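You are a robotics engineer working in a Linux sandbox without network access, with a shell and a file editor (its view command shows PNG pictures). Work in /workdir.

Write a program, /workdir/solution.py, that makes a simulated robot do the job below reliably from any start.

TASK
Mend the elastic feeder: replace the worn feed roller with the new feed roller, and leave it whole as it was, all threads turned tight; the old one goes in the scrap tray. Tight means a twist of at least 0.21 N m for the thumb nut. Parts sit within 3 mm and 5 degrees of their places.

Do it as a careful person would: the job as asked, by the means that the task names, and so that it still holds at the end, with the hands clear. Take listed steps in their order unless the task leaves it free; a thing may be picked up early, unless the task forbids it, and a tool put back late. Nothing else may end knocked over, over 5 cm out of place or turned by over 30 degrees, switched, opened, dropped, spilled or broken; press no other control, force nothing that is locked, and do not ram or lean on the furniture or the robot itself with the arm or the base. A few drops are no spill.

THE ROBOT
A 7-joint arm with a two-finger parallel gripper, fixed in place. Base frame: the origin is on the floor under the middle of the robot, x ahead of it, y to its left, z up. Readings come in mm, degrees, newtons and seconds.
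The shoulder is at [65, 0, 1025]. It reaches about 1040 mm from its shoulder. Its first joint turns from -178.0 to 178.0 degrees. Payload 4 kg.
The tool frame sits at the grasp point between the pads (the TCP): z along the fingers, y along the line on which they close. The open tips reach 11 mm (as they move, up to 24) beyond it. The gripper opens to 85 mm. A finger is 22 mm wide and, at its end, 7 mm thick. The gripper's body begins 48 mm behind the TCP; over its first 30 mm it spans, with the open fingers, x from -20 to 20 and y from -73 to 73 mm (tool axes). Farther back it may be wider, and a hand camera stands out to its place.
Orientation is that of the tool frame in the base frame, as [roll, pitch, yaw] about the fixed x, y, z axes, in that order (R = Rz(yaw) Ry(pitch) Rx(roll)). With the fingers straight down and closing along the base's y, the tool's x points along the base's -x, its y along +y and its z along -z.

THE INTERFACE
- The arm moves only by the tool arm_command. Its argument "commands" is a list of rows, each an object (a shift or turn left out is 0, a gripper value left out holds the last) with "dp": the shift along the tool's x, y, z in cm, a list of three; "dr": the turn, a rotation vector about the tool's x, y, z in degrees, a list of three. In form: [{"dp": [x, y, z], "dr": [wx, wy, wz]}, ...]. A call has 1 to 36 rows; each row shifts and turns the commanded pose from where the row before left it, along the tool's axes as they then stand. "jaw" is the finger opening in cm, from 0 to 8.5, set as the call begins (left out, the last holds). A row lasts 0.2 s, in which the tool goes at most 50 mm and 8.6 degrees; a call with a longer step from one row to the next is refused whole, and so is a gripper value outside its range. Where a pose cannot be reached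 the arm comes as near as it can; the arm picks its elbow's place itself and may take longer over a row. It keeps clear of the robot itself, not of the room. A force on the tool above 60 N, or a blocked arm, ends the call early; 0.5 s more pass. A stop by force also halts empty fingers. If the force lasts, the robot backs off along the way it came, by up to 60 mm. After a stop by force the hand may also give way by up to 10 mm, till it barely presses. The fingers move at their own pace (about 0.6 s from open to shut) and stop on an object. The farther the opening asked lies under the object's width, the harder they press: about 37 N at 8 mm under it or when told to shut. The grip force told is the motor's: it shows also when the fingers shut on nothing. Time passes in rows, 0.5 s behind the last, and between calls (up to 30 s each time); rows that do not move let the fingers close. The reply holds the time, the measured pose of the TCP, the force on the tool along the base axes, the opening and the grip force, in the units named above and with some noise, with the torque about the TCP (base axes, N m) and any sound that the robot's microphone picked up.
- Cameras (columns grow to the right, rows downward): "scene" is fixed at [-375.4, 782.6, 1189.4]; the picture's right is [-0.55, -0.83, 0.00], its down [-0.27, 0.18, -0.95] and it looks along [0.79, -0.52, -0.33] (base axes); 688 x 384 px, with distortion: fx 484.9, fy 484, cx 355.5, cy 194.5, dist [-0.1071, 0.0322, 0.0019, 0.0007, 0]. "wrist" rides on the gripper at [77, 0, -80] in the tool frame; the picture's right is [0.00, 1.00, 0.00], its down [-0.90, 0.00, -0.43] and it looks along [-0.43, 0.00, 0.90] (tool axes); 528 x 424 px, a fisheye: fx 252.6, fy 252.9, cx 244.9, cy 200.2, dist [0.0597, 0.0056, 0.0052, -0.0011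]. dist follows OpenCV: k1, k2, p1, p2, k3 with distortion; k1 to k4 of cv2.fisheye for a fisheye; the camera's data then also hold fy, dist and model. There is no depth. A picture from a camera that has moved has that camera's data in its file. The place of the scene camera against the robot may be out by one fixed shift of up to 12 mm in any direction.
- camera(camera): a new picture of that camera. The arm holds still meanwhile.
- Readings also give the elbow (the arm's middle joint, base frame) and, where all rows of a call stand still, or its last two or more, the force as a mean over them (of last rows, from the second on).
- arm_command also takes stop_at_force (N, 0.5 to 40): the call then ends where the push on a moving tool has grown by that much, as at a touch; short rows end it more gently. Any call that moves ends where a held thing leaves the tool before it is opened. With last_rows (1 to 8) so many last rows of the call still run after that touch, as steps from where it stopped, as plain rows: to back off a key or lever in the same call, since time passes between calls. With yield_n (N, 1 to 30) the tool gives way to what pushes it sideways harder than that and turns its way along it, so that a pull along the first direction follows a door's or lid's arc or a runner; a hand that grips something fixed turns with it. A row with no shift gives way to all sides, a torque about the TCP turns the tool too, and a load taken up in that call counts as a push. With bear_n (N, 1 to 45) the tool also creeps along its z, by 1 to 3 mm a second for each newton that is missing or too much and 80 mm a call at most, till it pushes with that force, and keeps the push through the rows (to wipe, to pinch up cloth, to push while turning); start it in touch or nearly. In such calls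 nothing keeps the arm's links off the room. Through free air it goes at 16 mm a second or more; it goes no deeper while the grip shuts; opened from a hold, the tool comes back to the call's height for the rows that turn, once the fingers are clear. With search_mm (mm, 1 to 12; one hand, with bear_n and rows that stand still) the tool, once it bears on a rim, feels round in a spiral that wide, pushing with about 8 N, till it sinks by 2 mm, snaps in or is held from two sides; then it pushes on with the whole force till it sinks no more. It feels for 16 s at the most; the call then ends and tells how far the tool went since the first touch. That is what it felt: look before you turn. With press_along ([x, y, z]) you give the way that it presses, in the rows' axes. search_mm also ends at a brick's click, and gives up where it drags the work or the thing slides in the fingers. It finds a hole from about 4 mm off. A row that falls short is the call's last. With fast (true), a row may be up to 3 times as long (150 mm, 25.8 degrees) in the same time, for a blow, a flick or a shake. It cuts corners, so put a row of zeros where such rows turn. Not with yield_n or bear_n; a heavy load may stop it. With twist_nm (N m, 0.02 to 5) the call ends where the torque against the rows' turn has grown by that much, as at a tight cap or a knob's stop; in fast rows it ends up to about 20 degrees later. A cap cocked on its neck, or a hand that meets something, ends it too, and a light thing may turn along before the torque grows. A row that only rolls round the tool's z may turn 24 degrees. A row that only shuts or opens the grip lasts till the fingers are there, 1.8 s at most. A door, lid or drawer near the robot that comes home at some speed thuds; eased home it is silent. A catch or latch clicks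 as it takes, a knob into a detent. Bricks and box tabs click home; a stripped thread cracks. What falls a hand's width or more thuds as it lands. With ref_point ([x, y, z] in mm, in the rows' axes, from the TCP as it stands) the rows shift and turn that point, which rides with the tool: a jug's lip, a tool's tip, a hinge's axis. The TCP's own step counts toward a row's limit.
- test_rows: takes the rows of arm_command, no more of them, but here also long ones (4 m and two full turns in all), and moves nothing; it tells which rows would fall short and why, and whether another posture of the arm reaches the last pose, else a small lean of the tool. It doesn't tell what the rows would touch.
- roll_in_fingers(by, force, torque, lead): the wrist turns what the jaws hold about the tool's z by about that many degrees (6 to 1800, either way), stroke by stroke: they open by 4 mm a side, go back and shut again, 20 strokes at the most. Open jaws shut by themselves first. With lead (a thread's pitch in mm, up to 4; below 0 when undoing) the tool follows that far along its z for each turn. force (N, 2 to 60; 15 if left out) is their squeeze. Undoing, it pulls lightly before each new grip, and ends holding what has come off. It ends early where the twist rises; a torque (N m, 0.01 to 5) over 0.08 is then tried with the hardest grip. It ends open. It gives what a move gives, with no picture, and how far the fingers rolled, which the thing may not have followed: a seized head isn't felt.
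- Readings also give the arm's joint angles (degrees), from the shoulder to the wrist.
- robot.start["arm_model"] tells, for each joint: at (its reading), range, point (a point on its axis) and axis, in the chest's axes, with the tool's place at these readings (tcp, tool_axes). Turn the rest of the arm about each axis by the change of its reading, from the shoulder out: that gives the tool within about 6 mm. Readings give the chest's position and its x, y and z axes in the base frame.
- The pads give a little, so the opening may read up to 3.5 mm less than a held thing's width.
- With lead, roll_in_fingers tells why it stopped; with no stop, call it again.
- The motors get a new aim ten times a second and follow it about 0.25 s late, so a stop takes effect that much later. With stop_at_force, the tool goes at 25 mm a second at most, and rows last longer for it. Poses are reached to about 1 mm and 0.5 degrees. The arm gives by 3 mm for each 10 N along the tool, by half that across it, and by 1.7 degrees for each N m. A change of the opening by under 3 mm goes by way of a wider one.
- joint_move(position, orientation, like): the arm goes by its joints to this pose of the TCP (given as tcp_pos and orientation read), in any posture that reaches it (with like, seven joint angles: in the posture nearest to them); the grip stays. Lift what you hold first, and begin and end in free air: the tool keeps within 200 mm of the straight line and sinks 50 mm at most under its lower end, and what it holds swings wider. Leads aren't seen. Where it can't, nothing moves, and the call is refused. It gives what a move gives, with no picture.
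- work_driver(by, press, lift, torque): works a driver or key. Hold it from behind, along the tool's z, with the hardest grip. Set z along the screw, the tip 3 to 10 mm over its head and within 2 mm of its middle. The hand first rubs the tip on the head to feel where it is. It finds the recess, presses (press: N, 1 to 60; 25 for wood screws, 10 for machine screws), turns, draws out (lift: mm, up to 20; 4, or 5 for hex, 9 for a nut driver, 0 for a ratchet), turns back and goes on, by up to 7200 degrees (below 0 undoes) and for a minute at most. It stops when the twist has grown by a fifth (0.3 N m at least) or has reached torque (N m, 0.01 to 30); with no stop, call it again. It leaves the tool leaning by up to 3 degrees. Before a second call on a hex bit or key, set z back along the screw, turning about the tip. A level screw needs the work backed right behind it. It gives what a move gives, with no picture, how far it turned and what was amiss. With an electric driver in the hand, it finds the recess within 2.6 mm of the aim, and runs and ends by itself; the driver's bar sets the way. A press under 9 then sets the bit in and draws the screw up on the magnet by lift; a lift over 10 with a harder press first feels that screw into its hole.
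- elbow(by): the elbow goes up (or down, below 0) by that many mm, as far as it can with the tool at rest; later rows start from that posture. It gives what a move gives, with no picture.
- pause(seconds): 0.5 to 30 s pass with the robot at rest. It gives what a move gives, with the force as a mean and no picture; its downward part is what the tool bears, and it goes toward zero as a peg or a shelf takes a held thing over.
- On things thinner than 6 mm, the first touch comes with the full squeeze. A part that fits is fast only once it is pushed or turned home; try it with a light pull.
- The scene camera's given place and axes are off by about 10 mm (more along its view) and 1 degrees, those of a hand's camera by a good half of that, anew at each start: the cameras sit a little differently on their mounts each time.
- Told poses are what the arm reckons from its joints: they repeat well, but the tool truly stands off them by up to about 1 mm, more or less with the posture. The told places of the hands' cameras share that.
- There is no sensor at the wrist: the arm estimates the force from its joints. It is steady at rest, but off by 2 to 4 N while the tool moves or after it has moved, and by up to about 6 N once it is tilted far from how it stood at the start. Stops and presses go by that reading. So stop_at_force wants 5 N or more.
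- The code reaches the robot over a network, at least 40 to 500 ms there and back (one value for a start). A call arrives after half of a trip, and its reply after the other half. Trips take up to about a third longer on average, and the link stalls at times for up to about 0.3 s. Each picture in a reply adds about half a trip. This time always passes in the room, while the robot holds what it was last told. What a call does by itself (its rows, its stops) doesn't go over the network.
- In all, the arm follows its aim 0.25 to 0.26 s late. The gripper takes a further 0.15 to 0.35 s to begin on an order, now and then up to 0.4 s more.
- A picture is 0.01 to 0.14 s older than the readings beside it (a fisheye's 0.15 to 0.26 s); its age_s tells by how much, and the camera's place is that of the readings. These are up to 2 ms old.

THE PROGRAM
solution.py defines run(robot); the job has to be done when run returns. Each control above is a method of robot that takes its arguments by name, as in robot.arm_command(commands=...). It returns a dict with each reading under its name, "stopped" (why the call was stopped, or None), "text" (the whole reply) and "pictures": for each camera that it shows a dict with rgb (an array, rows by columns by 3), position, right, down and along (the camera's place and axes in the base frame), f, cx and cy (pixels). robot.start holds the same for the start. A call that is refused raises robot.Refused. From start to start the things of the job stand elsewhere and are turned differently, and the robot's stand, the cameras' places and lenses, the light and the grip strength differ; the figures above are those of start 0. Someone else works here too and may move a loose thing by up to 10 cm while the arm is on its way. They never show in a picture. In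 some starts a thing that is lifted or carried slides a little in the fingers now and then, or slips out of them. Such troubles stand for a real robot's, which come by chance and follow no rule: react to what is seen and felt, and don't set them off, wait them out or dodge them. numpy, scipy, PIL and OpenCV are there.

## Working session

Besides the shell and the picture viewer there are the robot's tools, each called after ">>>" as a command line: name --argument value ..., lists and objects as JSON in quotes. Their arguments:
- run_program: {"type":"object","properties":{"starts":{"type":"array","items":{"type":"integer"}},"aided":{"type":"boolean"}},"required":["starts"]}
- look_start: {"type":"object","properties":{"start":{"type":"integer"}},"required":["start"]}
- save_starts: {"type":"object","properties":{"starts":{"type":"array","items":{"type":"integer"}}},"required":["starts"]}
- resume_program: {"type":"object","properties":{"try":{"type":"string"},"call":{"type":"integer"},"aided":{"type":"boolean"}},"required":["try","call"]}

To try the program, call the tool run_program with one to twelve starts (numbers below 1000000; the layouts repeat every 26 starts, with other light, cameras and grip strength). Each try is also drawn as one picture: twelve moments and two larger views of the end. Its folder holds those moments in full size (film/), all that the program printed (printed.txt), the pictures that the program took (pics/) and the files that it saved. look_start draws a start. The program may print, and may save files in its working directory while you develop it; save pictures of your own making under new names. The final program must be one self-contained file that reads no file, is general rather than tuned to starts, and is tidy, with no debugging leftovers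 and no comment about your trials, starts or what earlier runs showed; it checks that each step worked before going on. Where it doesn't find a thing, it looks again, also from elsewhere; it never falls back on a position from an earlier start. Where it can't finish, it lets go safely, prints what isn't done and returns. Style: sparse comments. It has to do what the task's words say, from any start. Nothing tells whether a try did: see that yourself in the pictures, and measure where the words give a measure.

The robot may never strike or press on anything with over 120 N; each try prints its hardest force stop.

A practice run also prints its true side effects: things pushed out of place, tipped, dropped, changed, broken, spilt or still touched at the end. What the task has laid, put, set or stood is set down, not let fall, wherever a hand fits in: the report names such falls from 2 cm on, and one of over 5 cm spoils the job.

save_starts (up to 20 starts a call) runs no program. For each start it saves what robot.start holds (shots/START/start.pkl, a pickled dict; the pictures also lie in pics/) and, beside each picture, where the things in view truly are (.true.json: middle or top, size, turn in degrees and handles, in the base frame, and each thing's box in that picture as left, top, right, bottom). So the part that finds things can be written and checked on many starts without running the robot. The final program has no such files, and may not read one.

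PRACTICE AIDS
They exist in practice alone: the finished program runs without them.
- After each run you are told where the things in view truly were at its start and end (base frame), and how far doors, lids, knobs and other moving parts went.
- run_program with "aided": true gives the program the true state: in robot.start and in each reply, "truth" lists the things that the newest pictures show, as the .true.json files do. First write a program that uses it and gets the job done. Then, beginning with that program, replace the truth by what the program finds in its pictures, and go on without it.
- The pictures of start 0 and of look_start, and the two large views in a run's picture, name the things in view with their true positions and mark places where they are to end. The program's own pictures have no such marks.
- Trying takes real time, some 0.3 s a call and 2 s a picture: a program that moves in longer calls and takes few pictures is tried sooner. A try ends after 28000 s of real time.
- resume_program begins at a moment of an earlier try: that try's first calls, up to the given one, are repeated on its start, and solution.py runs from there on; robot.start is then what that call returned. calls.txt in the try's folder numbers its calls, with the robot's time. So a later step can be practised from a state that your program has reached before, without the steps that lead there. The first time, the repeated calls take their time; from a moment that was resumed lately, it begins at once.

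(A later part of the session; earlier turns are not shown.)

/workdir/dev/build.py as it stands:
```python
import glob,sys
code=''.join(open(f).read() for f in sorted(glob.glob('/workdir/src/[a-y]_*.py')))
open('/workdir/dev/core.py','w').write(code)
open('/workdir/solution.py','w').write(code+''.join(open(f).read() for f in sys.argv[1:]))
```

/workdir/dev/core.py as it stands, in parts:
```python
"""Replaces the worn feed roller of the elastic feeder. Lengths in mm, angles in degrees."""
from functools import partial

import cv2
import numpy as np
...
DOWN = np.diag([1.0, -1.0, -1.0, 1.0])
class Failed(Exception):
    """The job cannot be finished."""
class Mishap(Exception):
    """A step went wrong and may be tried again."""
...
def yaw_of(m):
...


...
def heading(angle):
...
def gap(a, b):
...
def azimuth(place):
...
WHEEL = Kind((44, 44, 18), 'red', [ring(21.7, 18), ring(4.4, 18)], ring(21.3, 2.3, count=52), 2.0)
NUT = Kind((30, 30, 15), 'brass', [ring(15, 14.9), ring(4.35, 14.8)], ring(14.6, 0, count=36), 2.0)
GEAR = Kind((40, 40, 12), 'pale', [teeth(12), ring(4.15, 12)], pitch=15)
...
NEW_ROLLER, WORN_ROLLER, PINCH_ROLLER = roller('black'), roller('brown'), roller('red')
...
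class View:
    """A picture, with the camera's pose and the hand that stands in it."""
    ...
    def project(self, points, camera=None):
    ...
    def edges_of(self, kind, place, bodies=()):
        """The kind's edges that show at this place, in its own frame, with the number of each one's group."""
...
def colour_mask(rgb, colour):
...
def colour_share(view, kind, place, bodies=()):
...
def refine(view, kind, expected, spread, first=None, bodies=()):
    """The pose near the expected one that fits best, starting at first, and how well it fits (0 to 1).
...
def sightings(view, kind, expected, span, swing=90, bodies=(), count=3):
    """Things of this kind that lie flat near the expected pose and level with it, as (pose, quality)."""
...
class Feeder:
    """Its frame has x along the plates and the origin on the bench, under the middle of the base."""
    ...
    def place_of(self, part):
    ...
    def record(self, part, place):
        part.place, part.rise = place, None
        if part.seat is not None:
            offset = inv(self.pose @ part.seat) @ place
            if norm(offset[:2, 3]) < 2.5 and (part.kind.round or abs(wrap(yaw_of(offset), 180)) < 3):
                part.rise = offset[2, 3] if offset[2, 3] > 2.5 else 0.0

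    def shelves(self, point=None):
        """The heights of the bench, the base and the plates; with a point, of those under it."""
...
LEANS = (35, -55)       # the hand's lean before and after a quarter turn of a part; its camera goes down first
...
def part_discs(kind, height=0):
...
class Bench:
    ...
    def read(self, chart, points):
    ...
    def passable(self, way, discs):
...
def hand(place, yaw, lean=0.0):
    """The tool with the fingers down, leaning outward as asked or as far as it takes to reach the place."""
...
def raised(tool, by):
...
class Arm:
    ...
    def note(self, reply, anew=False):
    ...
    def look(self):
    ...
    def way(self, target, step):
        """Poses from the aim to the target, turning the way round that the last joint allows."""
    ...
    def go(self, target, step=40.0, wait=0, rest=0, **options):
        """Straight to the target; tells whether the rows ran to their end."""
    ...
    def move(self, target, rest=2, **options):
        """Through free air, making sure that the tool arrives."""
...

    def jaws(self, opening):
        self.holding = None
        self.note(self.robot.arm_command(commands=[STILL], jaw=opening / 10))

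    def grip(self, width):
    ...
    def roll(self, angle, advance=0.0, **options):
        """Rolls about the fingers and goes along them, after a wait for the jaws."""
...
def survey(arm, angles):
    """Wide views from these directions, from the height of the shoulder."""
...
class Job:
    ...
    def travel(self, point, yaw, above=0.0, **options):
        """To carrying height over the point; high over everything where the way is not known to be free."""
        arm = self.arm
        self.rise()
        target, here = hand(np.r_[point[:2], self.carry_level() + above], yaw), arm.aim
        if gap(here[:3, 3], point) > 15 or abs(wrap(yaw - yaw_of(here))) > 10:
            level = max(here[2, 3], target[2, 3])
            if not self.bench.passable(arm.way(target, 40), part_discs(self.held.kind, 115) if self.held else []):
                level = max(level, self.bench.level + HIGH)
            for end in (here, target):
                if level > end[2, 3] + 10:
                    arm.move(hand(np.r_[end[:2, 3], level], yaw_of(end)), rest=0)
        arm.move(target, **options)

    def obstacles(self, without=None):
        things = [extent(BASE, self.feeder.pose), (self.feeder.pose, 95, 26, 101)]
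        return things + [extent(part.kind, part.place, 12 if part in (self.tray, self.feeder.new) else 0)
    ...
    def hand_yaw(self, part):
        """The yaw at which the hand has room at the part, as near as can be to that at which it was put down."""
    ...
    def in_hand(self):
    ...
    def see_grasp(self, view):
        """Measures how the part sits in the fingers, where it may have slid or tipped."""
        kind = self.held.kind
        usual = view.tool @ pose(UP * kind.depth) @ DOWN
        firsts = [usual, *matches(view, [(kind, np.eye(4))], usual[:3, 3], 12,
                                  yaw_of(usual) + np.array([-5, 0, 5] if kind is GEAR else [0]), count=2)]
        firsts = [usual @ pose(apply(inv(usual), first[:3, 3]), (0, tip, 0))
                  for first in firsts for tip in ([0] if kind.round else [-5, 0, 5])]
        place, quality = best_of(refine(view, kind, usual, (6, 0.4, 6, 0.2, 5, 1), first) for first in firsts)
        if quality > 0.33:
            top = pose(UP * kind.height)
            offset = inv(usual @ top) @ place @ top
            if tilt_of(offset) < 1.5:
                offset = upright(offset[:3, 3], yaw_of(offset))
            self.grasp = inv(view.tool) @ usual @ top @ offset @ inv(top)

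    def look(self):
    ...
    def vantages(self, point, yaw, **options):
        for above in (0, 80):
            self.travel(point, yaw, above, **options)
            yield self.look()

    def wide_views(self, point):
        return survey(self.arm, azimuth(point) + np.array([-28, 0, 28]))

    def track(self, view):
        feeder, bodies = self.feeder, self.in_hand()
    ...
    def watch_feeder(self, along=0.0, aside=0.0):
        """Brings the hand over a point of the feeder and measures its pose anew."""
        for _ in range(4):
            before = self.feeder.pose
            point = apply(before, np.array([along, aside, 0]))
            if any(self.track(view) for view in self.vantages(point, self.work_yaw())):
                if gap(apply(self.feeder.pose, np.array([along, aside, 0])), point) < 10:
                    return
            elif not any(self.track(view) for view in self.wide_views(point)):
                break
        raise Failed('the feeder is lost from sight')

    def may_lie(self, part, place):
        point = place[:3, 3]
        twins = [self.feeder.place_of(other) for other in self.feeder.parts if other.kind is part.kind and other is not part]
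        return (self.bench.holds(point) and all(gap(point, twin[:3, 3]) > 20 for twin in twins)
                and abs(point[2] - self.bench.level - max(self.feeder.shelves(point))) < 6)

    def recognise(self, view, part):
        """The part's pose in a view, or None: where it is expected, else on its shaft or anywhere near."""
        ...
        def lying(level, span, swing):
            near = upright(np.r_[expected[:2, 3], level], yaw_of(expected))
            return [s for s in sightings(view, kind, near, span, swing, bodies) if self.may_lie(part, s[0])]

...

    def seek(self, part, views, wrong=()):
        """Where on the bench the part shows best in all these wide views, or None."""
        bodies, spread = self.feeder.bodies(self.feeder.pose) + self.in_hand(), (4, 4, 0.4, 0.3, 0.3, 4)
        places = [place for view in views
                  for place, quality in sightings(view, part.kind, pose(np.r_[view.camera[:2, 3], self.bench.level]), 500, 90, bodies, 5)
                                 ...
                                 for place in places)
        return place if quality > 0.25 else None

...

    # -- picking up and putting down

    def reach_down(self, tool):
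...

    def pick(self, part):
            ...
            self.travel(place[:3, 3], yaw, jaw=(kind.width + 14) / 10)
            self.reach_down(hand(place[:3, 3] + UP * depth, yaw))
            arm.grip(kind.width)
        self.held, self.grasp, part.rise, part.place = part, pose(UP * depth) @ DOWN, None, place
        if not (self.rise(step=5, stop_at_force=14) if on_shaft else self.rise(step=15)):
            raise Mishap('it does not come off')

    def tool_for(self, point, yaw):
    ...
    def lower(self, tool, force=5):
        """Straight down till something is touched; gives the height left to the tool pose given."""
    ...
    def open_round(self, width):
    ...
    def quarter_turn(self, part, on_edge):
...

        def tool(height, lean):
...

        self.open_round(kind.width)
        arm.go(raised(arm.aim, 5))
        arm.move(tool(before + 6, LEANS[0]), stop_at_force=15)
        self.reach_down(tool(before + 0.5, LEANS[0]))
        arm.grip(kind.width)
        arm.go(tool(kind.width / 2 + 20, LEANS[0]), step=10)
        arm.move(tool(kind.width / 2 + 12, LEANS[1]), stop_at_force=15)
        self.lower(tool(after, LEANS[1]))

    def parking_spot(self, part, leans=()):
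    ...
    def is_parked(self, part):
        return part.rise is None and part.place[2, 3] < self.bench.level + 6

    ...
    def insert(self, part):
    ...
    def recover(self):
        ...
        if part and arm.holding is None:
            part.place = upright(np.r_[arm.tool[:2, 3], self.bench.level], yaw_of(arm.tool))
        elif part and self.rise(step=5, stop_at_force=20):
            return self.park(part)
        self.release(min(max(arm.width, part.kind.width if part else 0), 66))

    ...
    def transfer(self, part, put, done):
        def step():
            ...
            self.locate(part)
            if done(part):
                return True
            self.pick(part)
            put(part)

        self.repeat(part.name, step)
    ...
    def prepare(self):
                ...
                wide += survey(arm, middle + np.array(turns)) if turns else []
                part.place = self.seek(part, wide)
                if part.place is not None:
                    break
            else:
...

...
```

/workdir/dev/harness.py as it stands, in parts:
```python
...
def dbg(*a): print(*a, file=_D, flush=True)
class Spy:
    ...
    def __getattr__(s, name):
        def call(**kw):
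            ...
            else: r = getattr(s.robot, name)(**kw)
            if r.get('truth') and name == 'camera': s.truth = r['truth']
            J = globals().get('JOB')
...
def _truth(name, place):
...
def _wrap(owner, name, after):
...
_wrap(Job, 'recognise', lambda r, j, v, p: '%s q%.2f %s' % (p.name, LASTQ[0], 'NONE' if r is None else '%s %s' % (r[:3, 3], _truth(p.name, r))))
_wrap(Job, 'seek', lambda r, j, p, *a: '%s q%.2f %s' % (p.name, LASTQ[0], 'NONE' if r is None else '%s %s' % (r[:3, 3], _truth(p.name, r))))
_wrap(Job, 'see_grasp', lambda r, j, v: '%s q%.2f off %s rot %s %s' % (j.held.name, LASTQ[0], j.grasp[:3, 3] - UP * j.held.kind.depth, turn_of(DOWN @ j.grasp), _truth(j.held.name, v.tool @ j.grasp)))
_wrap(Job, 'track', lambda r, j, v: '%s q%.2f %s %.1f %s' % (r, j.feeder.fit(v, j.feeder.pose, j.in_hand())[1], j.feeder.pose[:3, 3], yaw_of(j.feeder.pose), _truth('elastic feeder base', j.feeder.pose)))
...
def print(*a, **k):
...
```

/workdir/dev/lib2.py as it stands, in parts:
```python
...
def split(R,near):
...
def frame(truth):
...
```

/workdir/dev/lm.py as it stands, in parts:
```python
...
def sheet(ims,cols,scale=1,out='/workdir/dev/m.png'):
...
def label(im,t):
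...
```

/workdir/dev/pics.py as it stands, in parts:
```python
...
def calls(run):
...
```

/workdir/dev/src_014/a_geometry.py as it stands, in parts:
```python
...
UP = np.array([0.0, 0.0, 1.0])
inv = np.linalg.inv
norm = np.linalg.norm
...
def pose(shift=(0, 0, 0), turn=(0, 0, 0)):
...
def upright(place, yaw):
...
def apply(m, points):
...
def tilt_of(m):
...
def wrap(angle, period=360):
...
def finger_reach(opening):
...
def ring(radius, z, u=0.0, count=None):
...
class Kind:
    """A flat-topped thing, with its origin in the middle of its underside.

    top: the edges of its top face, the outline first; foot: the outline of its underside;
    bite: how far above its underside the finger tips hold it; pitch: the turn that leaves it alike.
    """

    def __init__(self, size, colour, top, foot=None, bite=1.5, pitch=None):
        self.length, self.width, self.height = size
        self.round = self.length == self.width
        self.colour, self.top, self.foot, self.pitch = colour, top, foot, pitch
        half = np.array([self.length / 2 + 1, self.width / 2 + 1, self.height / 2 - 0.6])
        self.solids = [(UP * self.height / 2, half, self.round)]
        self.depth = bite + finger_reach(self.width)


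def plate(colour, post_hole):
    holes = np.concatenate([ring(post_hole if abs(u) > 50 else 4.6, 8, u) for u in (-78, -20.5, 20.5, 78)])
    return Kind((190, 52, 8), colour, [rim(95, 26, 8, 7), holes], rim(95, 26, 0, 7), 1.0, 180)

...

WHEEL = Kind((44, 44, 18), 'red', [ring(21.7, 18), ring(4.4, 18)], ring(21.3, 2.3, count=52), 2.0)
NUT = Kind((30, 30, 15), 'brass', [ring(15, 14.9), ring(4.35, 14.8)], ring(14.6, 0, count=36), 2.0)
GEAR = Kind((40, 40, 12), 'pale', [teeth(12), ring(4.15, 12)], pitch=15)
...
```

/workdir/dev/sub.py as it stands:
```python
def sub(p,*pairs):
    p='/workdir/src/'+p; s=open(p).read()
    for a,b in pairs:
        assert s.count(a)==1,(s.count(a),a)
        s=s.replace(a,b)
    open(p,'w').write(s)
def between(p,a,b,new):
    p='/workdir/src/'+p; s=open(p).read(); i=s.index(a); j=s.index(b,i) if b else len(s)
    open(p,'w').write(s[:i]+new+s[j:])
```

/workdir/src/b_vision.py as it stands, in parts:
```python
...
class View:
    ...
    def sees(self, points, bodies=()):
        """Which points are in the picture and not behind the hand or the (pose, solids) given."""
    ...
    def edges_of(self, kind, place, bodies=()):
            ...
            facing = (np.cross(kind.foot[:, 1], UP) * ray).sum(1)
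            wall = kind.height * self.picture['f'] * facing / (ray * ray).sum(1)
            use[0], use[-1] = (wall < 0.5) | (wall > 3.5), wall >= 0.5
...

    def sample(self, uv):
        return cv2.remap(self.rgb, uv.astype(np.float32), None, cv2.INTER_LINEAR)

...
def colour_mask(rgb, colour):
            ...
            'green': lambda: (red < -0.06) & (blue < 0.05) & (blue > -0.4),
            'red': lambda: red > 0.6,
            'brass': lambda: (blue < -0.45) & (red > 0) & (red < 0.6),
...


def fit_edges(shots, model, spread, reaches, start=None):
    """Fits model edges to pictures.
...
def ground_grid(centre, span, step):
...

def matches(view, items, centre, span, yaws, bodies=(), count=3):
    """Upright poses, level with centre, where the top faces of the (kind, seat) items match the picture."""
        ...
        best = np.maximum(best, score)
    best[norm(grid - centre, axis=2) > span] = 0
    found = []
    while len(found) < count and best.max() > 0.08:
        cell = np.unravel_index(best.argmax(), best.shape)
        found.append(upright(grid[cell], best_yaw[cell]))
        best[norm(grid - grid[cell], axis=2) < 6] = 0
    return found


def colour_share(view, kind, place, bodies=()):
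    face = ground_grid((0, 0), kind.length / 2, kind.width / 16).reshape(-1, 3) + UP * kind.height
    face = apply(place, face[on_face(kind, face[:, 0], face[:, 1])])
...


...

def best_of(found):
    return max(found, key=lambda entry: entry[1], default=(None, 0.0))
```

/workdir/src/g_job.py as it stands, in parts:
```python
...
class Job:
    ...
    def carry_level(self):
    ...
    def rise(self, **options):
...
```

View /workdir/dev/m.png

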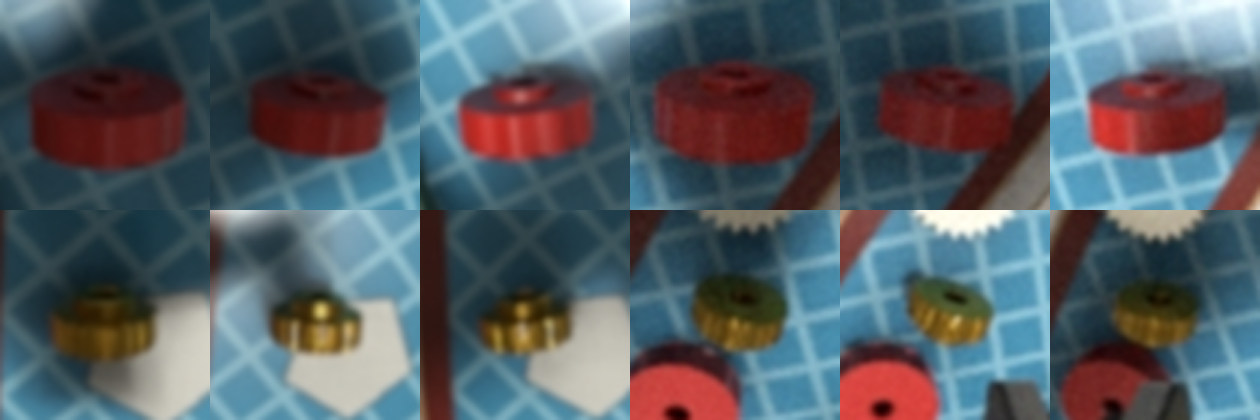

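```bash
cd /workdir && cat > dev/tum.py <<'E'
import sys; sys.path.insert(0,'/workdir/dev')
from pics import calls
from lm import sheet,label
import cv2,numpy as np
from core import *
CASES=[('018_start31',NEW_ROLLER,(51,53,56,58),(407,-69,724),-115),('018_start2',NEW_ROLLER,(53,55,61,65),(34,-616,724),-164),
('018_start31',WHEEL,(158,160,163,167),(641,-67,726),64),('018_start2',WHEEL,(172,174,177,181),(204,-310,726),-149),
('018_start31',NUT,(288,290,293,295),(545,110,719),51),('018_start2',NUT,(441,443,446,448),(251,-311,719),17),
('018_start31',GEAR,(437,439,443,445),(390,-445,724),-130),('018_start2',GEAR,(371,373,377,379),(298,-286,724),31)]
_C={}
def view(run,n):
    if run not in _C: _C[run]=calls(run)
    L=_C[run]; st=L[n]['state']; v=View(L[n]['reply']['pictures']['wrist'],st['tool']@st['mount'],st['tool'],st['width']); v.st=st; v.truth=L[n]['reply'].get('truth'); return v
if __name__=='__main__':
    ims=[]
    for run,kind,ns,c,hd in CASES:
        for n in ns[1:]:
            v=view(run,n); u=tuple(map(float,v.project(np.array([c],float))[0]))
            im=cv2.getRectSubPix(v.picture['rgb'],(70,70),u); m=colour_mask(cv2.getRectSubPix(v.rgb,(70,70),u),kind.colour)
            ims.append(cv2.resize(np.hstack([im,np.dstack([m*np.uint8(255)]*3)]),None,fx=1.5,fy=1.5,interpolation=cv2.INTER_NEAREST))
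    sheet(ims,6)
E
python dev/tum.py
```

```text
(no output)
```

View /workdir/dev/m.png

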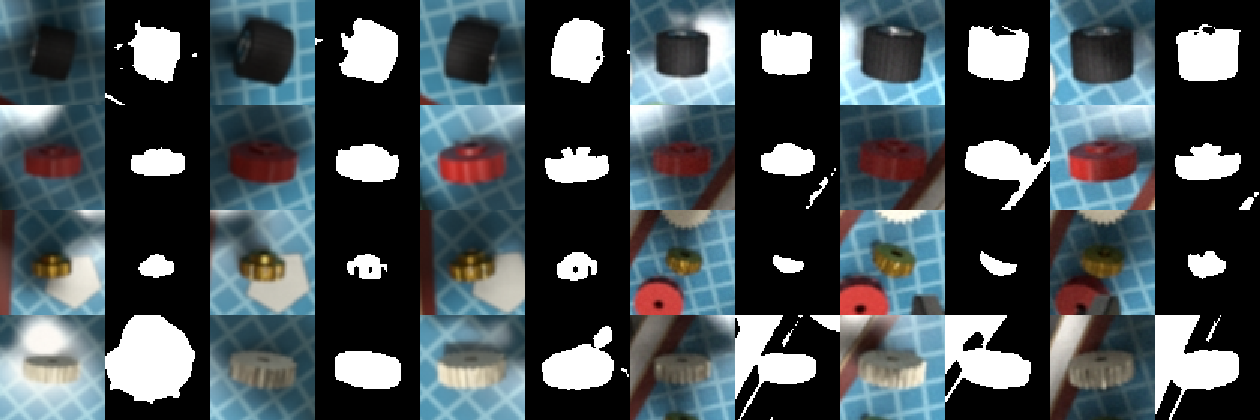

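```bash
cd /workdir && python - <<'E'
import sys; sys.path.insert(0,'dev')
from sub import *
sub('a_geometry.py',
('''    top: the edges of its top face, the outline first; foot: the outline of its underside;
    bite: how far above its underside the finger tips hold it; pitch: the turn that leaves it alike.
    """

    def __init__(self, size, colour, top, foot=None, bite=1.5, pitch=None):
        self.length, self.width, self.height = size
        self.round = self.length == self.width
        self.colour, self.top, self.foot, self.pitch = colour, top, foot, pitch
''','''    top: the edges of its top face, the outline first; foot: the lower outline of its wall;
    bite: how far above its underside the finger tips hold it; pitch: the turn that leaves it alike;
    hub: the height of the boss that it stands on.
    """

    def __init__(self, size, colour, top, foot=None, bite=1.5, pitch=None, hub=0.0):
        self.length, self.width, self.height = size
        self.round = self.length == self.width
        self.colour, self.top, self.foot, self.pitch, self.hub = colour, top, foot, pitch, hub
        face = (ring(self.width / 2, 0, count=32) if self.round else top[0])[:, 0] * (1, 1, 0)
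        self.corners = np.r_[face + UP * hub, face + UP * self.height]
'''),
('''        self.depth = bite + finger_reach(self.width)
''','''        self.depth = bite + finger_reach(self.width)

    def inverted(self):
        top = [ring(self.width / 2 - 0.2, self.height - self.hub), ring(4.3, self.height)]
        return Kind((self.length, self.width, self.height), self.colour, top, ring(self.width / 2 - 0.4, 0, count=len(top[0])))
'''),
("ring(21.3, 2.3, count=52), 2.0)","ring(21.5, 3.6, count=52), 2.0, hub=3.6)"),
("ring(14.6, 0, count=36), 2.0)","ring(14.8, 4.8, count=36), 2.0, hub=4.8)"))
sub('b_vision.py',
("wall = kind.height * self.picture['f']","wall = (kind.top[0][0, 0, 2] - kind.foot[0, 0, 2]) * self.picture['f']"),
('''    def sample(self, uv):
''','''    def outline_of(self, kind, place, bodies=()):
        """The edges of the kind's silhouette at this place, in its own frame."""
        uv = self.project(apply(place, kind.corners)).astype(np.float32)
        loop = kind.corners[cv2.convexHull(uv, returnPoints=False)[:, 0]]
        edges = [(a + t * (b - a), (b - a) / norm(b - a)) for a, b in zip(loop, np.roll(loop, -1, 0)) if norm(b - a) > 0.1
                 for t in np.arange(1.4, norm(b - a), 2.8) / norm(b - a)]
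        edges = np.reshape(edges, (-1, 2, 3))
        return edges[self.sees(apply(place, edges[:, 0]), bodies)]

    def sample(self, uv):
'''),
('''    best[norm(grid - centre, axis=2) > span] = 0
    found = []
    while len(found) < count and best.max() > 0.08:
        cell = np.unravel_index(best.argmax(), best.shape)
        found.append(upright(grid[cell], best_yaw[cell]))
        best[norm(grid - grid[cell], axis=2) < 6] = 0
    return found
''','''    best[norm(grid - centre, axis=2) > span] = 0
    return [upright(grid[cell], best_yaw[cell]) for cell in peaks(best, grid, 6, count)]
'''),
('''def matches(view,''','''def peaks(score, grid, apart, count):
    for _ in range(count):
        if score.max() > 0.08:
            cell = np.unravel_index(score.argmax(), score.shape)
            score = score * (norm(grid - grid[cell], axis=2) >= apart)
            yield cell


def matches(view,'''),
('''def best_of(found):''','''def patches(views, kind, centre, span, bodies, count):
    """Points, level with centre, at which the views agree on a patch of the kind's colour and size."""
    step, scores = 3.0, []
    grid = ground_grid(centre, span, step) + UP * centre[2]
    for view in views:
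        colour = colour_mask(view.sample(view.project(grid)), kind.colour)
        colour[colour] = view.sees(grid[colour], bodies)
        near, round_it = (ndimage.gaussian_filter(colour * 1.0, size * kind.width / step) for size in (0.15, 0.6))
        scores.append(near - round_it)
    return [grid[cell] for cell in peaks(np.sort(scores, 0)[-3:].mean(0), grid, kind.width / 2, count)]


def fit_outline(views, kind, place, bodies, rounds):
    """The pose near the one given, tipped any way, whose silhouette fits the views best, and how well (0 to 1)."""
    middle = pose(UP * kind.height / 2)
    spread = [4, 4, 4, 10, 10, 0.01 if kind.round else 10]

    def placed(x):
        return place @ middle @ pose(x[:3], x[3:]) @ inv(middle)

    for reaches in rounds:
        shots = [(view, edges) for view in views for edges in [view.outline_of(kind, place, bodies)] if len(edges) > 12]
        if len(shots) < 2:
            return place, 0.0
        x, found = fit_edges(shots, lambda x: [(view.camera, placed(x)) for view, _ in shots], spread, reaches)
        place = placed(x)
    inner = [view.project(apply(place, edges[:, 0] * 0.7 + middle[:3, 3] * 0.3)) for view, edges in shots]
    colour = np.concatenate([colour_mask(view.sample(uv[None]), kind.colour)[0] for (view, _), uv in zip(shots, inner)])
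    return place, found.mean() * np.sqrt(colour.mean())


def tumbled(views, kind, middle, bodies):
    """A round thing that lies any way up about this middle, as (pose, quality)."""
    tips = [(0, 0), *((45, yaw) for yaw in range(0, 360, 60)), *((90, yaw) for yaw in range(0, 180, 30))]
    firsts = [upright(middle, yaw) @ pose(turn=(0, tilt, 0)) @ pose(-UP * (kind.height + kind.hub) / 2) for tilt, yaw in tips]
    rough = sorted((fit_outline(views, kind, first, bodies, [(6, 4), (4, 3)]) for first in firsts), key=lambda s: -s[1])
    return best_of(fit_outline(views, kind, place, bodies, [(3, 2), (2, 2), (2, 1.5)]) for place, _ in rough[:3])


def best_of(found):'''))
E
python dev/build.py >/dev/null; cat > dev/t_tum.py <<'E'
from tum import *
import time
np.set_printoptions(precision=1,suppress=True)
rng=np.random.default_rng(0)
for run,kind,ns,c,hd in CASES:
    V=[view(run,n) for n in ns[1:]]; f=Feeder(); f.pose=V[0].st['feeder']
    for p,(r,pl) in zip(f.parts,V[0].st['parts']): p.rise,p.place=r,pl
    bodies=f.bodies(f.pose); t=time.time()
    print(run,kind.colour,c,hd)
    for m in patches(V,kind,np.r_[np.array(c[:2])+rng.normal(0,20,2),704+kind.width/2],160,bodies,4):
        P,q=tumbled(V,kind,m,bodies); ax=P[:3,2]
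        print('   cand',m-c,'q %.2f'%q,'err',apply(P,UP*kind.height/2)-c,'tilt %.0f head err %.0f'%(tilt_of(P),wrap(np.degrees(np.arctan2(ax[1],ax[0]))-hd,180)))
    print('   %.1fs'%(time.time()-t))
E
cd dev && python t_tum.py
```

```text
018_start31 black (407, -69, 724) -115
   cand [ 1.5 -0.6  0. ] q 0.61 err [-2.  -0.8 -4.1] tilt 85 head err 3
   cand [-16.5   8.4   0. ] q 0.19 err [-23.    7.4  -2. ] tilt 81 head err 17
   cand [-64.5  71.4   0. ] q 0.11 err [-65.4  68.6  -4.4] tilt 86 head err -57
   cand [-79.5  56.4   0. ] q 0.21 err [-86.   60.8  -1.7] tilt 41 head err 45
   1.2s
018_start2 black (34, -616, 724) -164
   cand [ 2.8 -1.9  0. ] q 0.74 err [ 0.1 -0.3  0.1] tilt 83 head err -1
   cand [-132.2  163.1    0. ] q 0.23 err [-127.5  168.3    2.8] tilt 88 head err -5
   cand [-12.2  13.1   0. ] q 0.22 err [-6.6 10.7 -9.3] tilt 43 head err -69
   cand [-123.2  145.1    0. ] q 0.18 err [-123.6  147.7    0.7] tilt 87 head err -4
   1.2s
018_start31 red (641, -67, 726) 64
   cand [ 0.3 -5.8  0. ] q 0.59 err [-1.7 -4.3 -1.7] tilt 89 head err 1
   cand [-20.7   3.2   0. ] q 0.24 err [-16.7   3.3  13.6] tilt 90 head err 20
   cand [-140.7  168.2    0. ] q 0.17 err [-142.1  174.1   -5.5] tilt 38 head err 90
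   cand [-170.7  138.2    0. ] q 0.29 err [-183.6  136.9   -3.7] tilt 41 head err 70
   1.3s
018_start2 red (204, -310, 726) -149
   cand [ 4.1 -0.1  0. ] q 0.62 err [-0.4 -0.2 -1.2] tilt 89 head err 0
   cand [-88.9  20.9   0. ] q 0.29 err [-95.4  23.5 -13.4] tilt 37 head err 54
   cand [-112.9   20.9    0. ] q 0.36 err [-112.6   28.1   -6.6] tilt 60 head err 59
   cand [-4.9 20.9  0. ] q 0.21 err [ -1.   23.1 -12.6] tilt 37 head err 40
   1.3s
018_start31 brass (545, 110, 719) 51
   cand [-0.1 -2.3  0. ] q 0.69 err [-4.  -3.9  0.6] tilt 86 head err -1
   cand [-12.1   6.7   0. ] q 0.26 err [-14.3   6.1  -5. ] tilt 84 head err -27
   cand [-174.1  135.7    0. ] q 0.09 err [-172.3  131.4   -4.7] tilt 38 head err 81
   0.8s
018_start2 brass (251, -311, 719) 17
   cand [-1.5 -3.2  0. ] q 0.54 err [-0.3 -0.6 -0.5] tilt 89 head err 3
   cand [ -4.5 -96.2   0. ] q 0.31 err [ -4.  -90.8   0.3] tilt 60 head err 60
   cand [-16.5 -87.2   0. ] q 0.34 err [-10.  -92.3   3.6] tilt 43 head err 9
   cand [   4.5 -159.2    0. ] q 0.43 err [   1.8 -161.7    0.6] tilt 62 head err -5
   1.1s
018_start31 pale (390, -445, 724) -130
   cand [114.5  12.6   0. ] q 0.39 err [126.   13.   -2.8] tilt 85 head err -23
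   cand [-5.5  6.6  0. ] q 0.55 err [ 0.3 -1.6  5.5] tilt 90 head err 0
   cand [ 9.5 -8.4  0. ] q 0.27 err [ 8.4 -9.2  4.4] tilt 84 head err 7
   cand [-206.5  108.6    0. ] q 0.41 err [-204.1  102.1   -2. ] tilt 76 head err -33
   1.1s
018_start2 pale (298, -286, 724) 31
   cand [ 1.1 -6.6  0. ] q 0.64 err [1.  1.  5.4] tilt 89 head err -1
   cand [ 88.1 -42.6   0. ] q 0.50 err [ 88.6 -42.4  -6.6] tilt 65 head err 16
   cand [136.1 -30.6   0. ] q 0.38 err [142.1 -31.6  -6.7] tilt 76 head err 67
   cand [106.1 -51.6   0. ] q 0.51 err [104.7 -54.9  -4.6] tilt 82 head err 30
   1.1s
```

```bash
cd /workdir && python - <<'E'
import sys; sys.path.insert(0,'dev')
from sub import *
sub('c_feeder.py',
('''        part.place, part.rise = place, None
        if part.seat is not None:
''','''        part.place, part.rise, part.tilt = place, None, tilt_of(place) if tilt_of(place) > 12 else 0.0
        if tilt_of(place) > 4:
            axis, half = place[:3, 2] * np.sign(place[2, 2]), UP * part.kind.height / 2
            yaw = np.degrees(np.arctan2(axis[1], axis[0])) if part.kind.round else yaw_of(place)
            part.place = place = upright(apply(place, half) - half, yaw)
        if part.seat is not None and not part.tilt:
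'''))
sub('e_arm.py',
('''    def jaws(self, opening):''','''    def lift_elbow(self):
        self.note(self.robot.elbow(by=250))

    def jaws(self, opening):'''))
sub('g_job.py',
('''            for end in (here, target):
                if level > end[2, 3] + 10:
                    arm.move(hand(np.r_[end[:2, 3], level], yaw_of(end)), rest=0)
        arm.move(target, **options)
''','''            for end in (here, target):
                if level > end[2, 3] + 10:
                    arm.move(hand(np.r_[end[:2, 3], level], yaw_of(end)), rest=0)
            if not self.bench.passable([target], []):
                options['stop_at_force'] = 15
        arm.move(target, **options)
'''),
('''        place, quality = best_of(refine(view, kind, usual, (6, 0.4, 6, 0.2, 5, 1), first) for first in firsts)
        if quality > 0.33:
''','''        (place, quality), *other = (best_of(refine(view, shape, usual, (6, 0.4, 6, 0.2, 5, 1), first) for first in firsts)
                                    for shape in ([kind, kind.inverted()] if kind.hub else [kind]))
        if best_of(other)[1] > max(quality + 0.08, 0.45):
            self.held.tilt = 180.0
            raise Mishap('it is upside down')
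        if quality > 0.33:
'''),
('''        for above in (0, 80):
            self.travel(point, yaw, above, **options)
            yield self.look()
''','''        for aside, above in ((0, 0), (0, 80), (-65, 40), (65, 40)):
            over = point + heading(yaw + 90) * aside
            if not aside or self.bench.passable([upright(over, yaw)], []):
                self.travel(over, yaw, above, **options)
                yield self.look()
'''),
('''    def may_lie(self, part, place):
        point = place[:3, 3]
''','''    def may_lie(self, part, point):
'''),
("if self.may_lie(part, s[0])]","if self.may_lie(part, s[0][:3, 3])]"),
('''            self.reach_down(hand(place[:3, 3] + UP * depth, yaw))
            arm.grip(kind.width)
''','''            self.reach_down(hand(place[:3, 3] + UP * depth, yaw))
            now = None if on_shaft or kind.round else self.recognise(arm.look(), part)
            if now is not None and gap(now[:3, 3], place[:3, 3]) > 10:
                raise Mishap('it has been moved')
            arm.grip(kind.width)
'''),
('''        arm.move(tool(before + 6, LEANS[0]), stop_at_force=15)
        self.reach_down(tool(before + 0.5, LEANS[0]))
        arm.grip(kind.width)
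        arm.go(tool(kind.width / 2 + 20, LEANS[0]), step=10)
        arm.move(tool(kind.width / 2 + 12, LEANS[1]), stop_at_force=15)
        self.lower(tool(after, LEANS[1]))
''','''        lean(before + 6, arm_lean(), LEANS[0])
        self.reach_down(tool(before + 0.5, LEANS[0]))
        arm.grip(kind.width)
        arm.go(tool(kind.width / 2 + 12, LEANS[0]), step=10)
        lean(kind.width / 2 + 12, *LEANS)
        self.lower(tool(after, LEANS[1]))
'''.replace('arm_lean()','0 if first else LEANS[1]').replace('lean(before + 6, 0 if first else LEANS[1], LEANS[0])','lean(before + 6, np.degrees(np.arcsin(arm.aim[2, 0] * -1)), LEANS[0])')),
('''        self.open_round(kind.width)
        arm.go(raised(arm.aim, 5))
''','''        def lean(height, to):
            start = -np.degrees(np.arcsin(arm.aim[2, 0]))
            for angle in np.linspace(start, to, int(abs(to - start) / 25) + 2)[1:]:
                arm.lift_elbow()
                arm.move(tool(height, angle), stop_at_force=20)

        self.open_round(kind.width)
        arm.go(raised(arm.aim, 5))
'''),
("lean(before + 6, np.degrees(np.arcsin(arm.aim[2, 0] * -1)), LEANS[0])","lean(before + 6, LEANS[0])"),
("lean(kind.width / 2 + 12, *LEANS)","lean(kind.width / 2 + 12, LEANS[1])"),
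("return part.rise is None and part.place[2, 3] < self.bench.level + 6","return part.rise is None and not part.tilt and part.place[2, 3] < self.bench.level + 6"),
('''            part.place = upright(np.r_[arm.tool[:2, 3], self.bench.level], yaw_of(arm.tool))
''','''            part.place = upright(np.r_[arm.tool[:2, 3], self.bench.level], yaw_of(arm.tool))
            part.tilt, part.fell = 0.0, True
'''),
('''            if done(part):
                return True
            self.pick(part)
            put(part)
''','''            fell, part.fell = part.fell, False
            if done(part) and (put == self.park or not fell):
                return True
            self.pick(part)
            (self.park if part.tilt else put)(part)
'''),
('''                part.place = self.seek(part, wide)
                if part.place is not None:
''','''                part.place = next(self.seek(part, wide), None)
                if part.place is not None:
'''))
between('g_job.py','    def seek(self, part, views, wrong=()):','    # -- picking up and putting down','''    def seek(self, part, views):
        """The places on the bench at which the part shows in these wide views, the likeliest first."""
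        bodies, spread = self.feeder.bodies(self.feeder.pose) + self.in_hand(), (4, 4, 0.4, 0.3, 0.3, 4)
        places = [place for view in views
                  for place, quality in sightings(view, part.kind, pose(np.r_[view.camera[:2, 3], self.bench.level]), 500, 90, bodies, 5)
                  if quality > 0.3 and self.may_lie(part, place[:3, 3])]
        return ranked([(place, sum(refine(view, part.kind, place, spread, bodies=bodies)[1] ** 2 for view in views))
                       for place in places], 0.25)

    def seek_tumbled(self, part, views, point, span, least):
        """The poses near the point in which a round part that does not lie flat may be, the likeliest first."""
        kind, found = part.kind, []
        bodies, half = self.feeder.bodies(self.feeder.pose, part.seat) + self.in_hand(), UP * kind.width / 2
        for shelf in self.feeder.shelves() if kind.round else []:
            middles = patches(views, kind, np.r_[point[:2], self.bench.level + shelf] + half, span, bodies, 8)
            found += [tumbled(views, kind, middle, bodies) for middle in middles if self.may_lie(part, middle - half)]
        return ranked([s for s in found if apply(s[0], kind.corners)[:, 2].min() > self.bench.level - 7], least)

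    def find_near(self, part):
        """Brings the hand over the part and measures where it is, if that is near where it is thought to be."""
        options = {} if self.held else {'jaw': (min(part.kind.width, 52) + 14) / 10}
        for _ in range(4):
            point, views = self.feeder.place_of(part)[:3, 3], []
            for view in self.vantages(point, self.hand_yaw(part), **options):
                views.append(view)
                place = self.recognise(view, part)
                if place is not None:
                    break
            else:
                place = next(self.seek_tumbled(part, views, point, 160, 0.5), None)
            if place is None:
                return False
            self.feeder.record(part, place)
            if gap(part.place[:3, 3], point) < 12:
                return True
        return False

    def locate(self, part):
        if self.find_near(part):
            return
        point = self.feeder.place_of(part)[:3, 3]
        for turns in ((-28, 0, 28), (-55, -15, 15, 55)):
            views = list(survey(self.arm, azimuth(point) + np.array(turns)))
            if any(self.track(view) for view in views) and part.rise is not None and self.find_near(part):
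                return
            for guesses in (self.seek(part, views), self.seek_tumbled(part, views, point, 500, 0.35)):
                for guess in islice(guesses, 2):
                    self.feeder.record(part, guess)
                    if self.find_near(part):
                        return
        raise Failed(f'the {part.name} is not to be found')

''')
sub('g_job.py',('''    def wide_views(self, point):
        return survey(self.arm, azimuth(point) + np.array([-28, 0, 28]))

''',''),("for view in self.wide_views(point)):","for view in survey(self.arm, azimuth(point) + np.array([-28, 0, 28]))):"))
sub('a_geometry.py',("from functools import partial\n","from functools import partial\nfrom itertools import islice\n"))
sub('b_vision.py',('''def best_of(found):''','''def ranked(found, least):
    """The distinct poses among the (pose, quality) found that are good enough, the best first."""
    while best_of(found)[1] > least:
        place = best_of(found)[0]
        found = [entry for entry in found if gap(entry[0][:3, 3], place[:3, 3]) > 20]
        yield place


def best_of(found):'''))
E
python dev/build.py; python - <<'E'
import sys; sys.path.insert(0,'/workdir/dev')
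from core import *
t=upright((0,0,0),30)@pose(turn=(0,35,0))@DOWN; print(-np.degrees(np.arcsin(t[2,0])))
E
cat > dev/t_inv.py <<'E'
from tum import *
import glob
def both(v,kind):
    usual = v.tool @ pose(UP * kind.depth) @ DOWN
    firsts = [usual, *matches(v, [(kind, np.eye(4))], usual[:3, 3], 12, yaw_of(usual) + np.array([0]), count=2)]
    firsts = [usual @ pose(apply(inv(usual), first[:3, 3])) for first in firsts]
    return [best_of(refine(v, k, usual, (6, 0.4, 6, 0.2, 5, 1), f) for f in firsts)[1] for k in (kind,kind.inverted())]
for run in sorted(glob.glob('/workdir/runs/014_*'))+sorted(glob.glob('/workdir/runs/018_*')):
    run=run.split('/')[-1]; L=calls(run); import tum; tum._C.clear(); tum._C[run]=L; out=[]
    for n,c in enumerate(L):
        if c['name']=='camera' and c.get('state') and c['state']['held'] is not None and c['state']['held']<3:
            kind=NUT if c['state']['held'] else WHEEL
            out.append('%d%s %.2f/%.2f'%(n,kind.colour[0],*both(view(run,n),kind)))
    print(run,' '.join(out))
E
cd dev; python t_inv.py
```

```text
35.0
014_start1 46r 0.68/0.28 78b 0.65/0.31 111b 0.56/0.35 301b 0.67/0.40 336b 0.66/0.35 372r 0.61/0.49
014_start25 47r 0.71/0.35 79b 0.68/0.32 116b 0.54/0.36 374b 0.71/0.37 414b 0.68/0.37 449r 0.70/0.36
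014_start30 34r 0.67/0.33 65b 0.72/0.27 96b 0.67/0.32 274b 0.75/0.35 309b 0.72/0.41 362r 0.73/0.30
014_start31 34r 0.71/0.29 65b 0.69/0.29 97b 0.63/0.26 274b 0.68/0.32 309b 0.68/0.37 345r 0.56/0.26
014_start34 35r 0.50/0.39 67b 0.70/0.33 98b 0.71/0.31 325b 0.66/0.38 360b 0.65/0.36 396r 0.68/0.28
014_start38 34r 0.24/0.24 68b 0.72/0.44 269b 0.55/0.52 295b 0.56/0.50 308b 0.44/0.50 320b 0.51/0.50 333b 0.44/0.50 346b 0.54/0.51
014_start43 35r 0.70/0.30 66b 0.62/0.41 97b 0.75/0.32 294b 0.70/0.39 329b 0.69/0.41 364r 0.55/0.47
014_start45 35r 0.60/0.32 67b 0.65/0.33 98b 0.69/0.29 300b 0.62/0.39 336b 0.73/0.40 371r 0.62/0.33
018_start2 158r 0.72/0.33 189r 0.34/0.28 223r 0.43/0.69 225r 0.41/0.71 291b 0.66/0.38 329b 0.62/0.35
018_start31 141r 0.38/0.30 175r 0.26/0.18 209r 0.18/0.23 211r 0.25/0.36 273b 0.69/0.28 302b 0.34/0.25 334b 0.40/0.52 336b 0.40/0.52 395b 0.68/0.25
```

```bash
cd /workdir/dev && cat > t_inv2.py <<'E'
from tum import *
import tum
ims=[]
for run,n,kind in (('014_start38',68,NUT),('014_start38',269,NUT),('014_start38',295,NUT),('018_start31',334,NUT),('018_start31',209,WHEEL),('014_start1',372,WHEEL)):
    if run not in tum._C: tum._C.clear()
    v=view(run,n)
    usual = v.tool @ pose(UP * kind.depth) @ DOWN
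    firsts = [usual, *matches(v, [(kind, np.eye(4))], usual[:3, 3], 12, yaw_of(usual) + np.array([0]), count=2)]
    firsts = [usual @ pose(apply(inv(usual), first[:3, 3])) for first in firsts]
    for k in (kind,kind.inverted()):
        P,q=best_of(refine(v, k, usual, (6, 0.4, 6, 0.2, 5, 1), f) for f in firsts)
        c=v.project(apply(usual,UP[None]*kind.height*.7))[0].round(); S=3 if kind is NUT else 2.5; W=int(300/S)
        im=cv2.resize(cv2.getRectSubPix(v.picture['rgb'],(W,W),tuple(map(float,c))),(300,300),interpolation=cv2.INTER_CUBIC)
        im=np.clip(im*1.5,0,255).astype(np.uint8)
        for u in v.project(apply(P,v.edges_of(k,P)[0][:,0])): cv2.circle(im,tuple(((u-c)*S+149.5).round().astype(int).tolist()),1,(0,255,0),-1)
        ims.append(label(im,'%.2f c%.2f %s'%(q,colour_share(v,k,P),(inv(usual)@P)[:3,3].round(1))))
sheet(ims,4)
E
python t_inv2.py
```

```text
(no output)
```

View /workdir/dev/m.png

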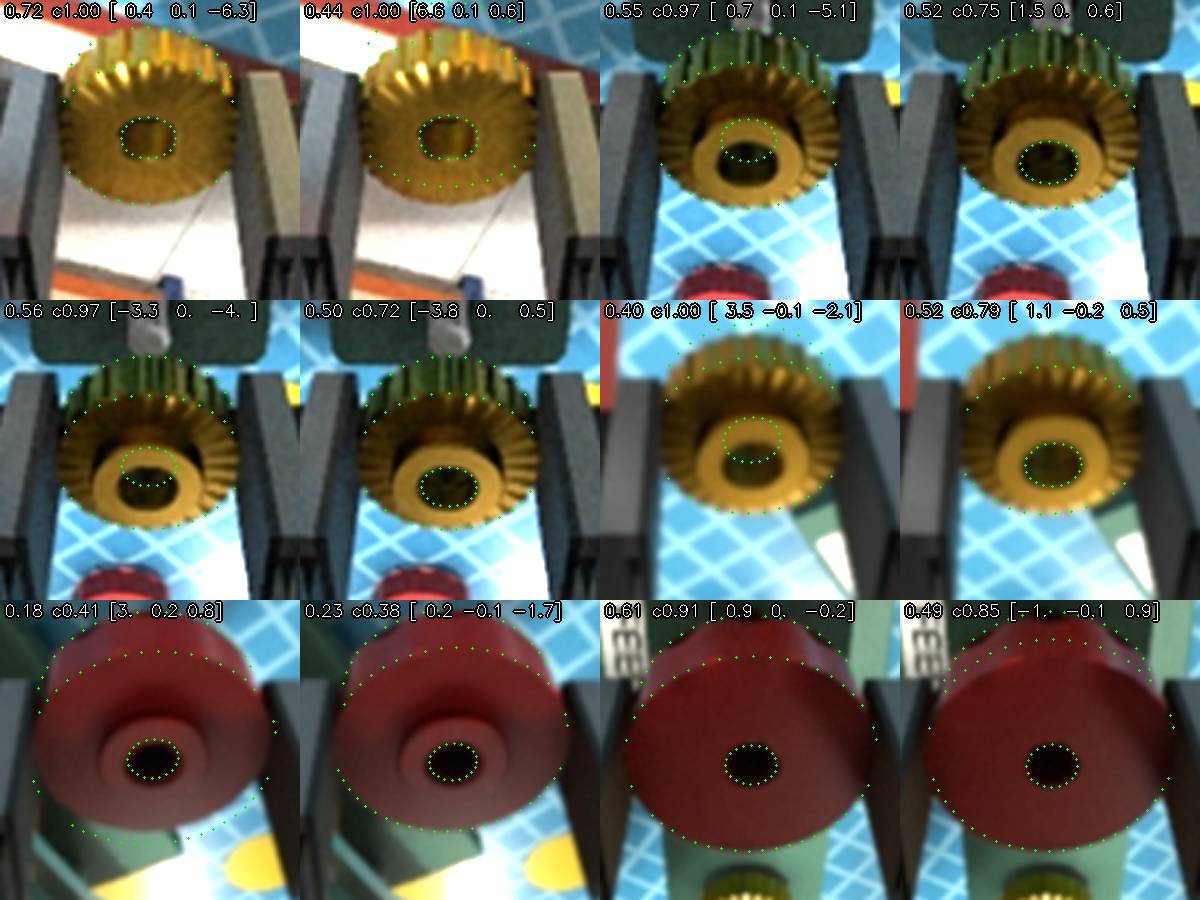

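```bash
cd /workdir && python - <<'E'
import sys; sys.path.insert(0,'dev')
from sub import *
sub('a_geometry.py',
("top = [ring(self.width / 2 - 0.2, self.height - self.hub), ring(4.3, self.height)]","top = [ring(self.width / 2 - 0.2, self.height - self.hub), ring(self.hub_radius, self.height), ring(4.3, self.height)]"),
("    hub: the height of the boss that it stands on.","    hub: the radius and height of the boss that it stands on."),
("pitch=None, hub=0.0):","pitch=None, hub=(0.0, 0.0)):"),
("self.colour, self.top, self.foot, self.pitch, self.hub = colour, top, foot, pitch, hub","self.colour, self.top, self.foot, self.pitch = colour, top, foot, pitch\n        self.hub_radius, self.hub = hub"),
("face + UP * hub,","face + UP * self.hub,"),
("hub=3.6)","hub=(8.8, 3.6))"),("hub=4.8)","hub=(8.0, 4.8))"))
sub('b_vision.py',
("kind.width / 16).reshape(-1, 3) + UP * kind.height","kind.width / 16).reshape(-1, 3) + UP * kind.top[0][0, 0, 2]"),
("'red': lambda: red > 0.6,","'red': lambda: (red > 0.6) | ((red > 0.3) & (blue > -0.15)),"))
E
python dev/build.py; cd dev; python t_inv.py; python t_inv2.py
```

```text
014_start1 46r 0.68/0.19 78b 0.65/0.23 111b 0.56/0.21 301b 0.67/0.29 336b 0.66/0.24 372r 0.67/0.26
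014_start25 47r 0.71/0.23 79b 0.68/0.24 116b 0.54/0.34 374b 0.71/0.26 414b 0.68/0.24 449r 0.70/0.25
014_start30 34r 0.67/0.19 65b 0.72/0.27 96b 0.67/0.22 274b 0.75/0.25 309b 0.72/0.27 362r 0.73/0.18
014_start31 34r 0.71/0.16 65b 0.69/0.17 97b 0.63/0.16 274b 0.68/0.19 309b 0.68/0.22 345r 0.56/0.16
014_start34 35r 0.70/0.29 67b 0.70/0.23 98b 0.71/0.23 325b 0.66/0.24 360b 0.65/0.25 396r 0.68/0.19
014_start38 34r 0.58/0.31 68b 0.72/0.32 269b 0.55/0.59 295b 0.56/0.56 308b 0.44/0.58 320b 0.50/0.57 333b 0.44/0.58 346b 0.54/0.56
014_start43 35r 0.70/0.18 66b 0.62/0.32 97b 0.75/0.22 294b 0.70/0.29 329b 0.69/0.31 364r 0.70/0.27
014_start45 35r 0.60/0.21 67b 0.65/0.26 98b 0.69/0.29 300b 0.62/0.25 336b 0.73/0.26 371r 0.62/0.20
018_start2 158r 0.72/0.27 189r 0.39/0.30 223r 0.45/0.50 225r 0.41/0.53 291b 0.66/0.28 329b 0.62/0.30
018_start31 141r 0.65/0.25 175r 0.31/0.19 209r 0.36/0.37 211r 0.38/0.37 273b 0.69/0.18 302b 0.34/0.25 334b 0.40/0.46 336b 0.40/0.45 395b 0.68/0.23
```

```bash
cd /workdir && python - <<'E'
import sys; sys.path.insert(0,'dev')
from sub import *
sub('g_job.py',("> max(quality + 0.08, 0.45):","> max(0.85 * quality, 0.33):"))
s=open('dev/harness.py').read()
s=s.replace("_wrap(Job, 'seek', lambda r, j, p, *a: '%s q%.2f %s' % (p.name, LASTQ[0], 'NONE' if r is None else '%s %s' % (r[:3, 3], _truth(p.name, r))))\n",
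"""_ranked = ranked
def ranked(found, least):
    dbg('     # ranked', least, ['%s %.0f q%.2f' % (p[:3, 3].round(), tilt_of(p), q) for p, q in sorted(found, key=lambda s: -s[1])[:3]])
    return _ranked(found, least)
_wrap(Job, 'find_near', lambda r, j, p: '%s %s rise %s tilt %.0f %s' % (r, p.name, p.rise, p.tilt, _truth(p.name, j.feeder.place_of(p))) if not r or p.tilt or p.fell else None)
""")
s=s.replace("if r.get('truth') and name == 'camera': s.truth = r['truth']","if name == 'camera': s.truth = r.get('truth')")
open('dev/harness.py','w').write(s)
E
cat > dev/x_drop.py <<'E'
import random
_RNG = random.Random(); _DROPPED = set(); _STEP = [0]; DROP_P = 0.5
_travel = Job.travel
def travel(s, point, yaw, above=0.0, **options):
    if s.held and _STEP[0] not in _DROPPED and gap(s.arm.aim[:3, 3], point) > 60:
        _DROPPED.add(_STEP[0])
        if _RNG.random() < DROP_P:
            s.rise(); arm = s.arm
            target = hand(np.r_[point[:2], s.carry_level()], yaw); way = arm.way(target, 40)
            if s.bench.passable(way, part_discs(s.held.kind, 115)):
                mid = way[_RNG.randrange(1, len(way))]; arm.move(mid, rest=0)
                dbg('     # DROP', s.held.name, 'at', apply(inv(s.feeder.pose), mid[:3, 3]))
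                arm.jaws(s.held.kind.width + 6); arm.move(mid, rest=5)
                raise Mishap('it slipped (test)')
    return _travel(s, point, yaw, above, **options)
Job.travel = travel
def EDIT(job, steps):
    _RNG.seed(str(job.robot.start['tcp_pos']) + str(job.robot.start['pictures']['scene']['position']))
    def T(i, f):
        def w(): _STEP[0] = i; f()
        return w if i else f
    return [(n, T(i, f)) for i, (n, f) in enumerate(steps)]
E
python dev/build.py dev/harness.py dev/x_drop.py
```

```text
(no output)
```

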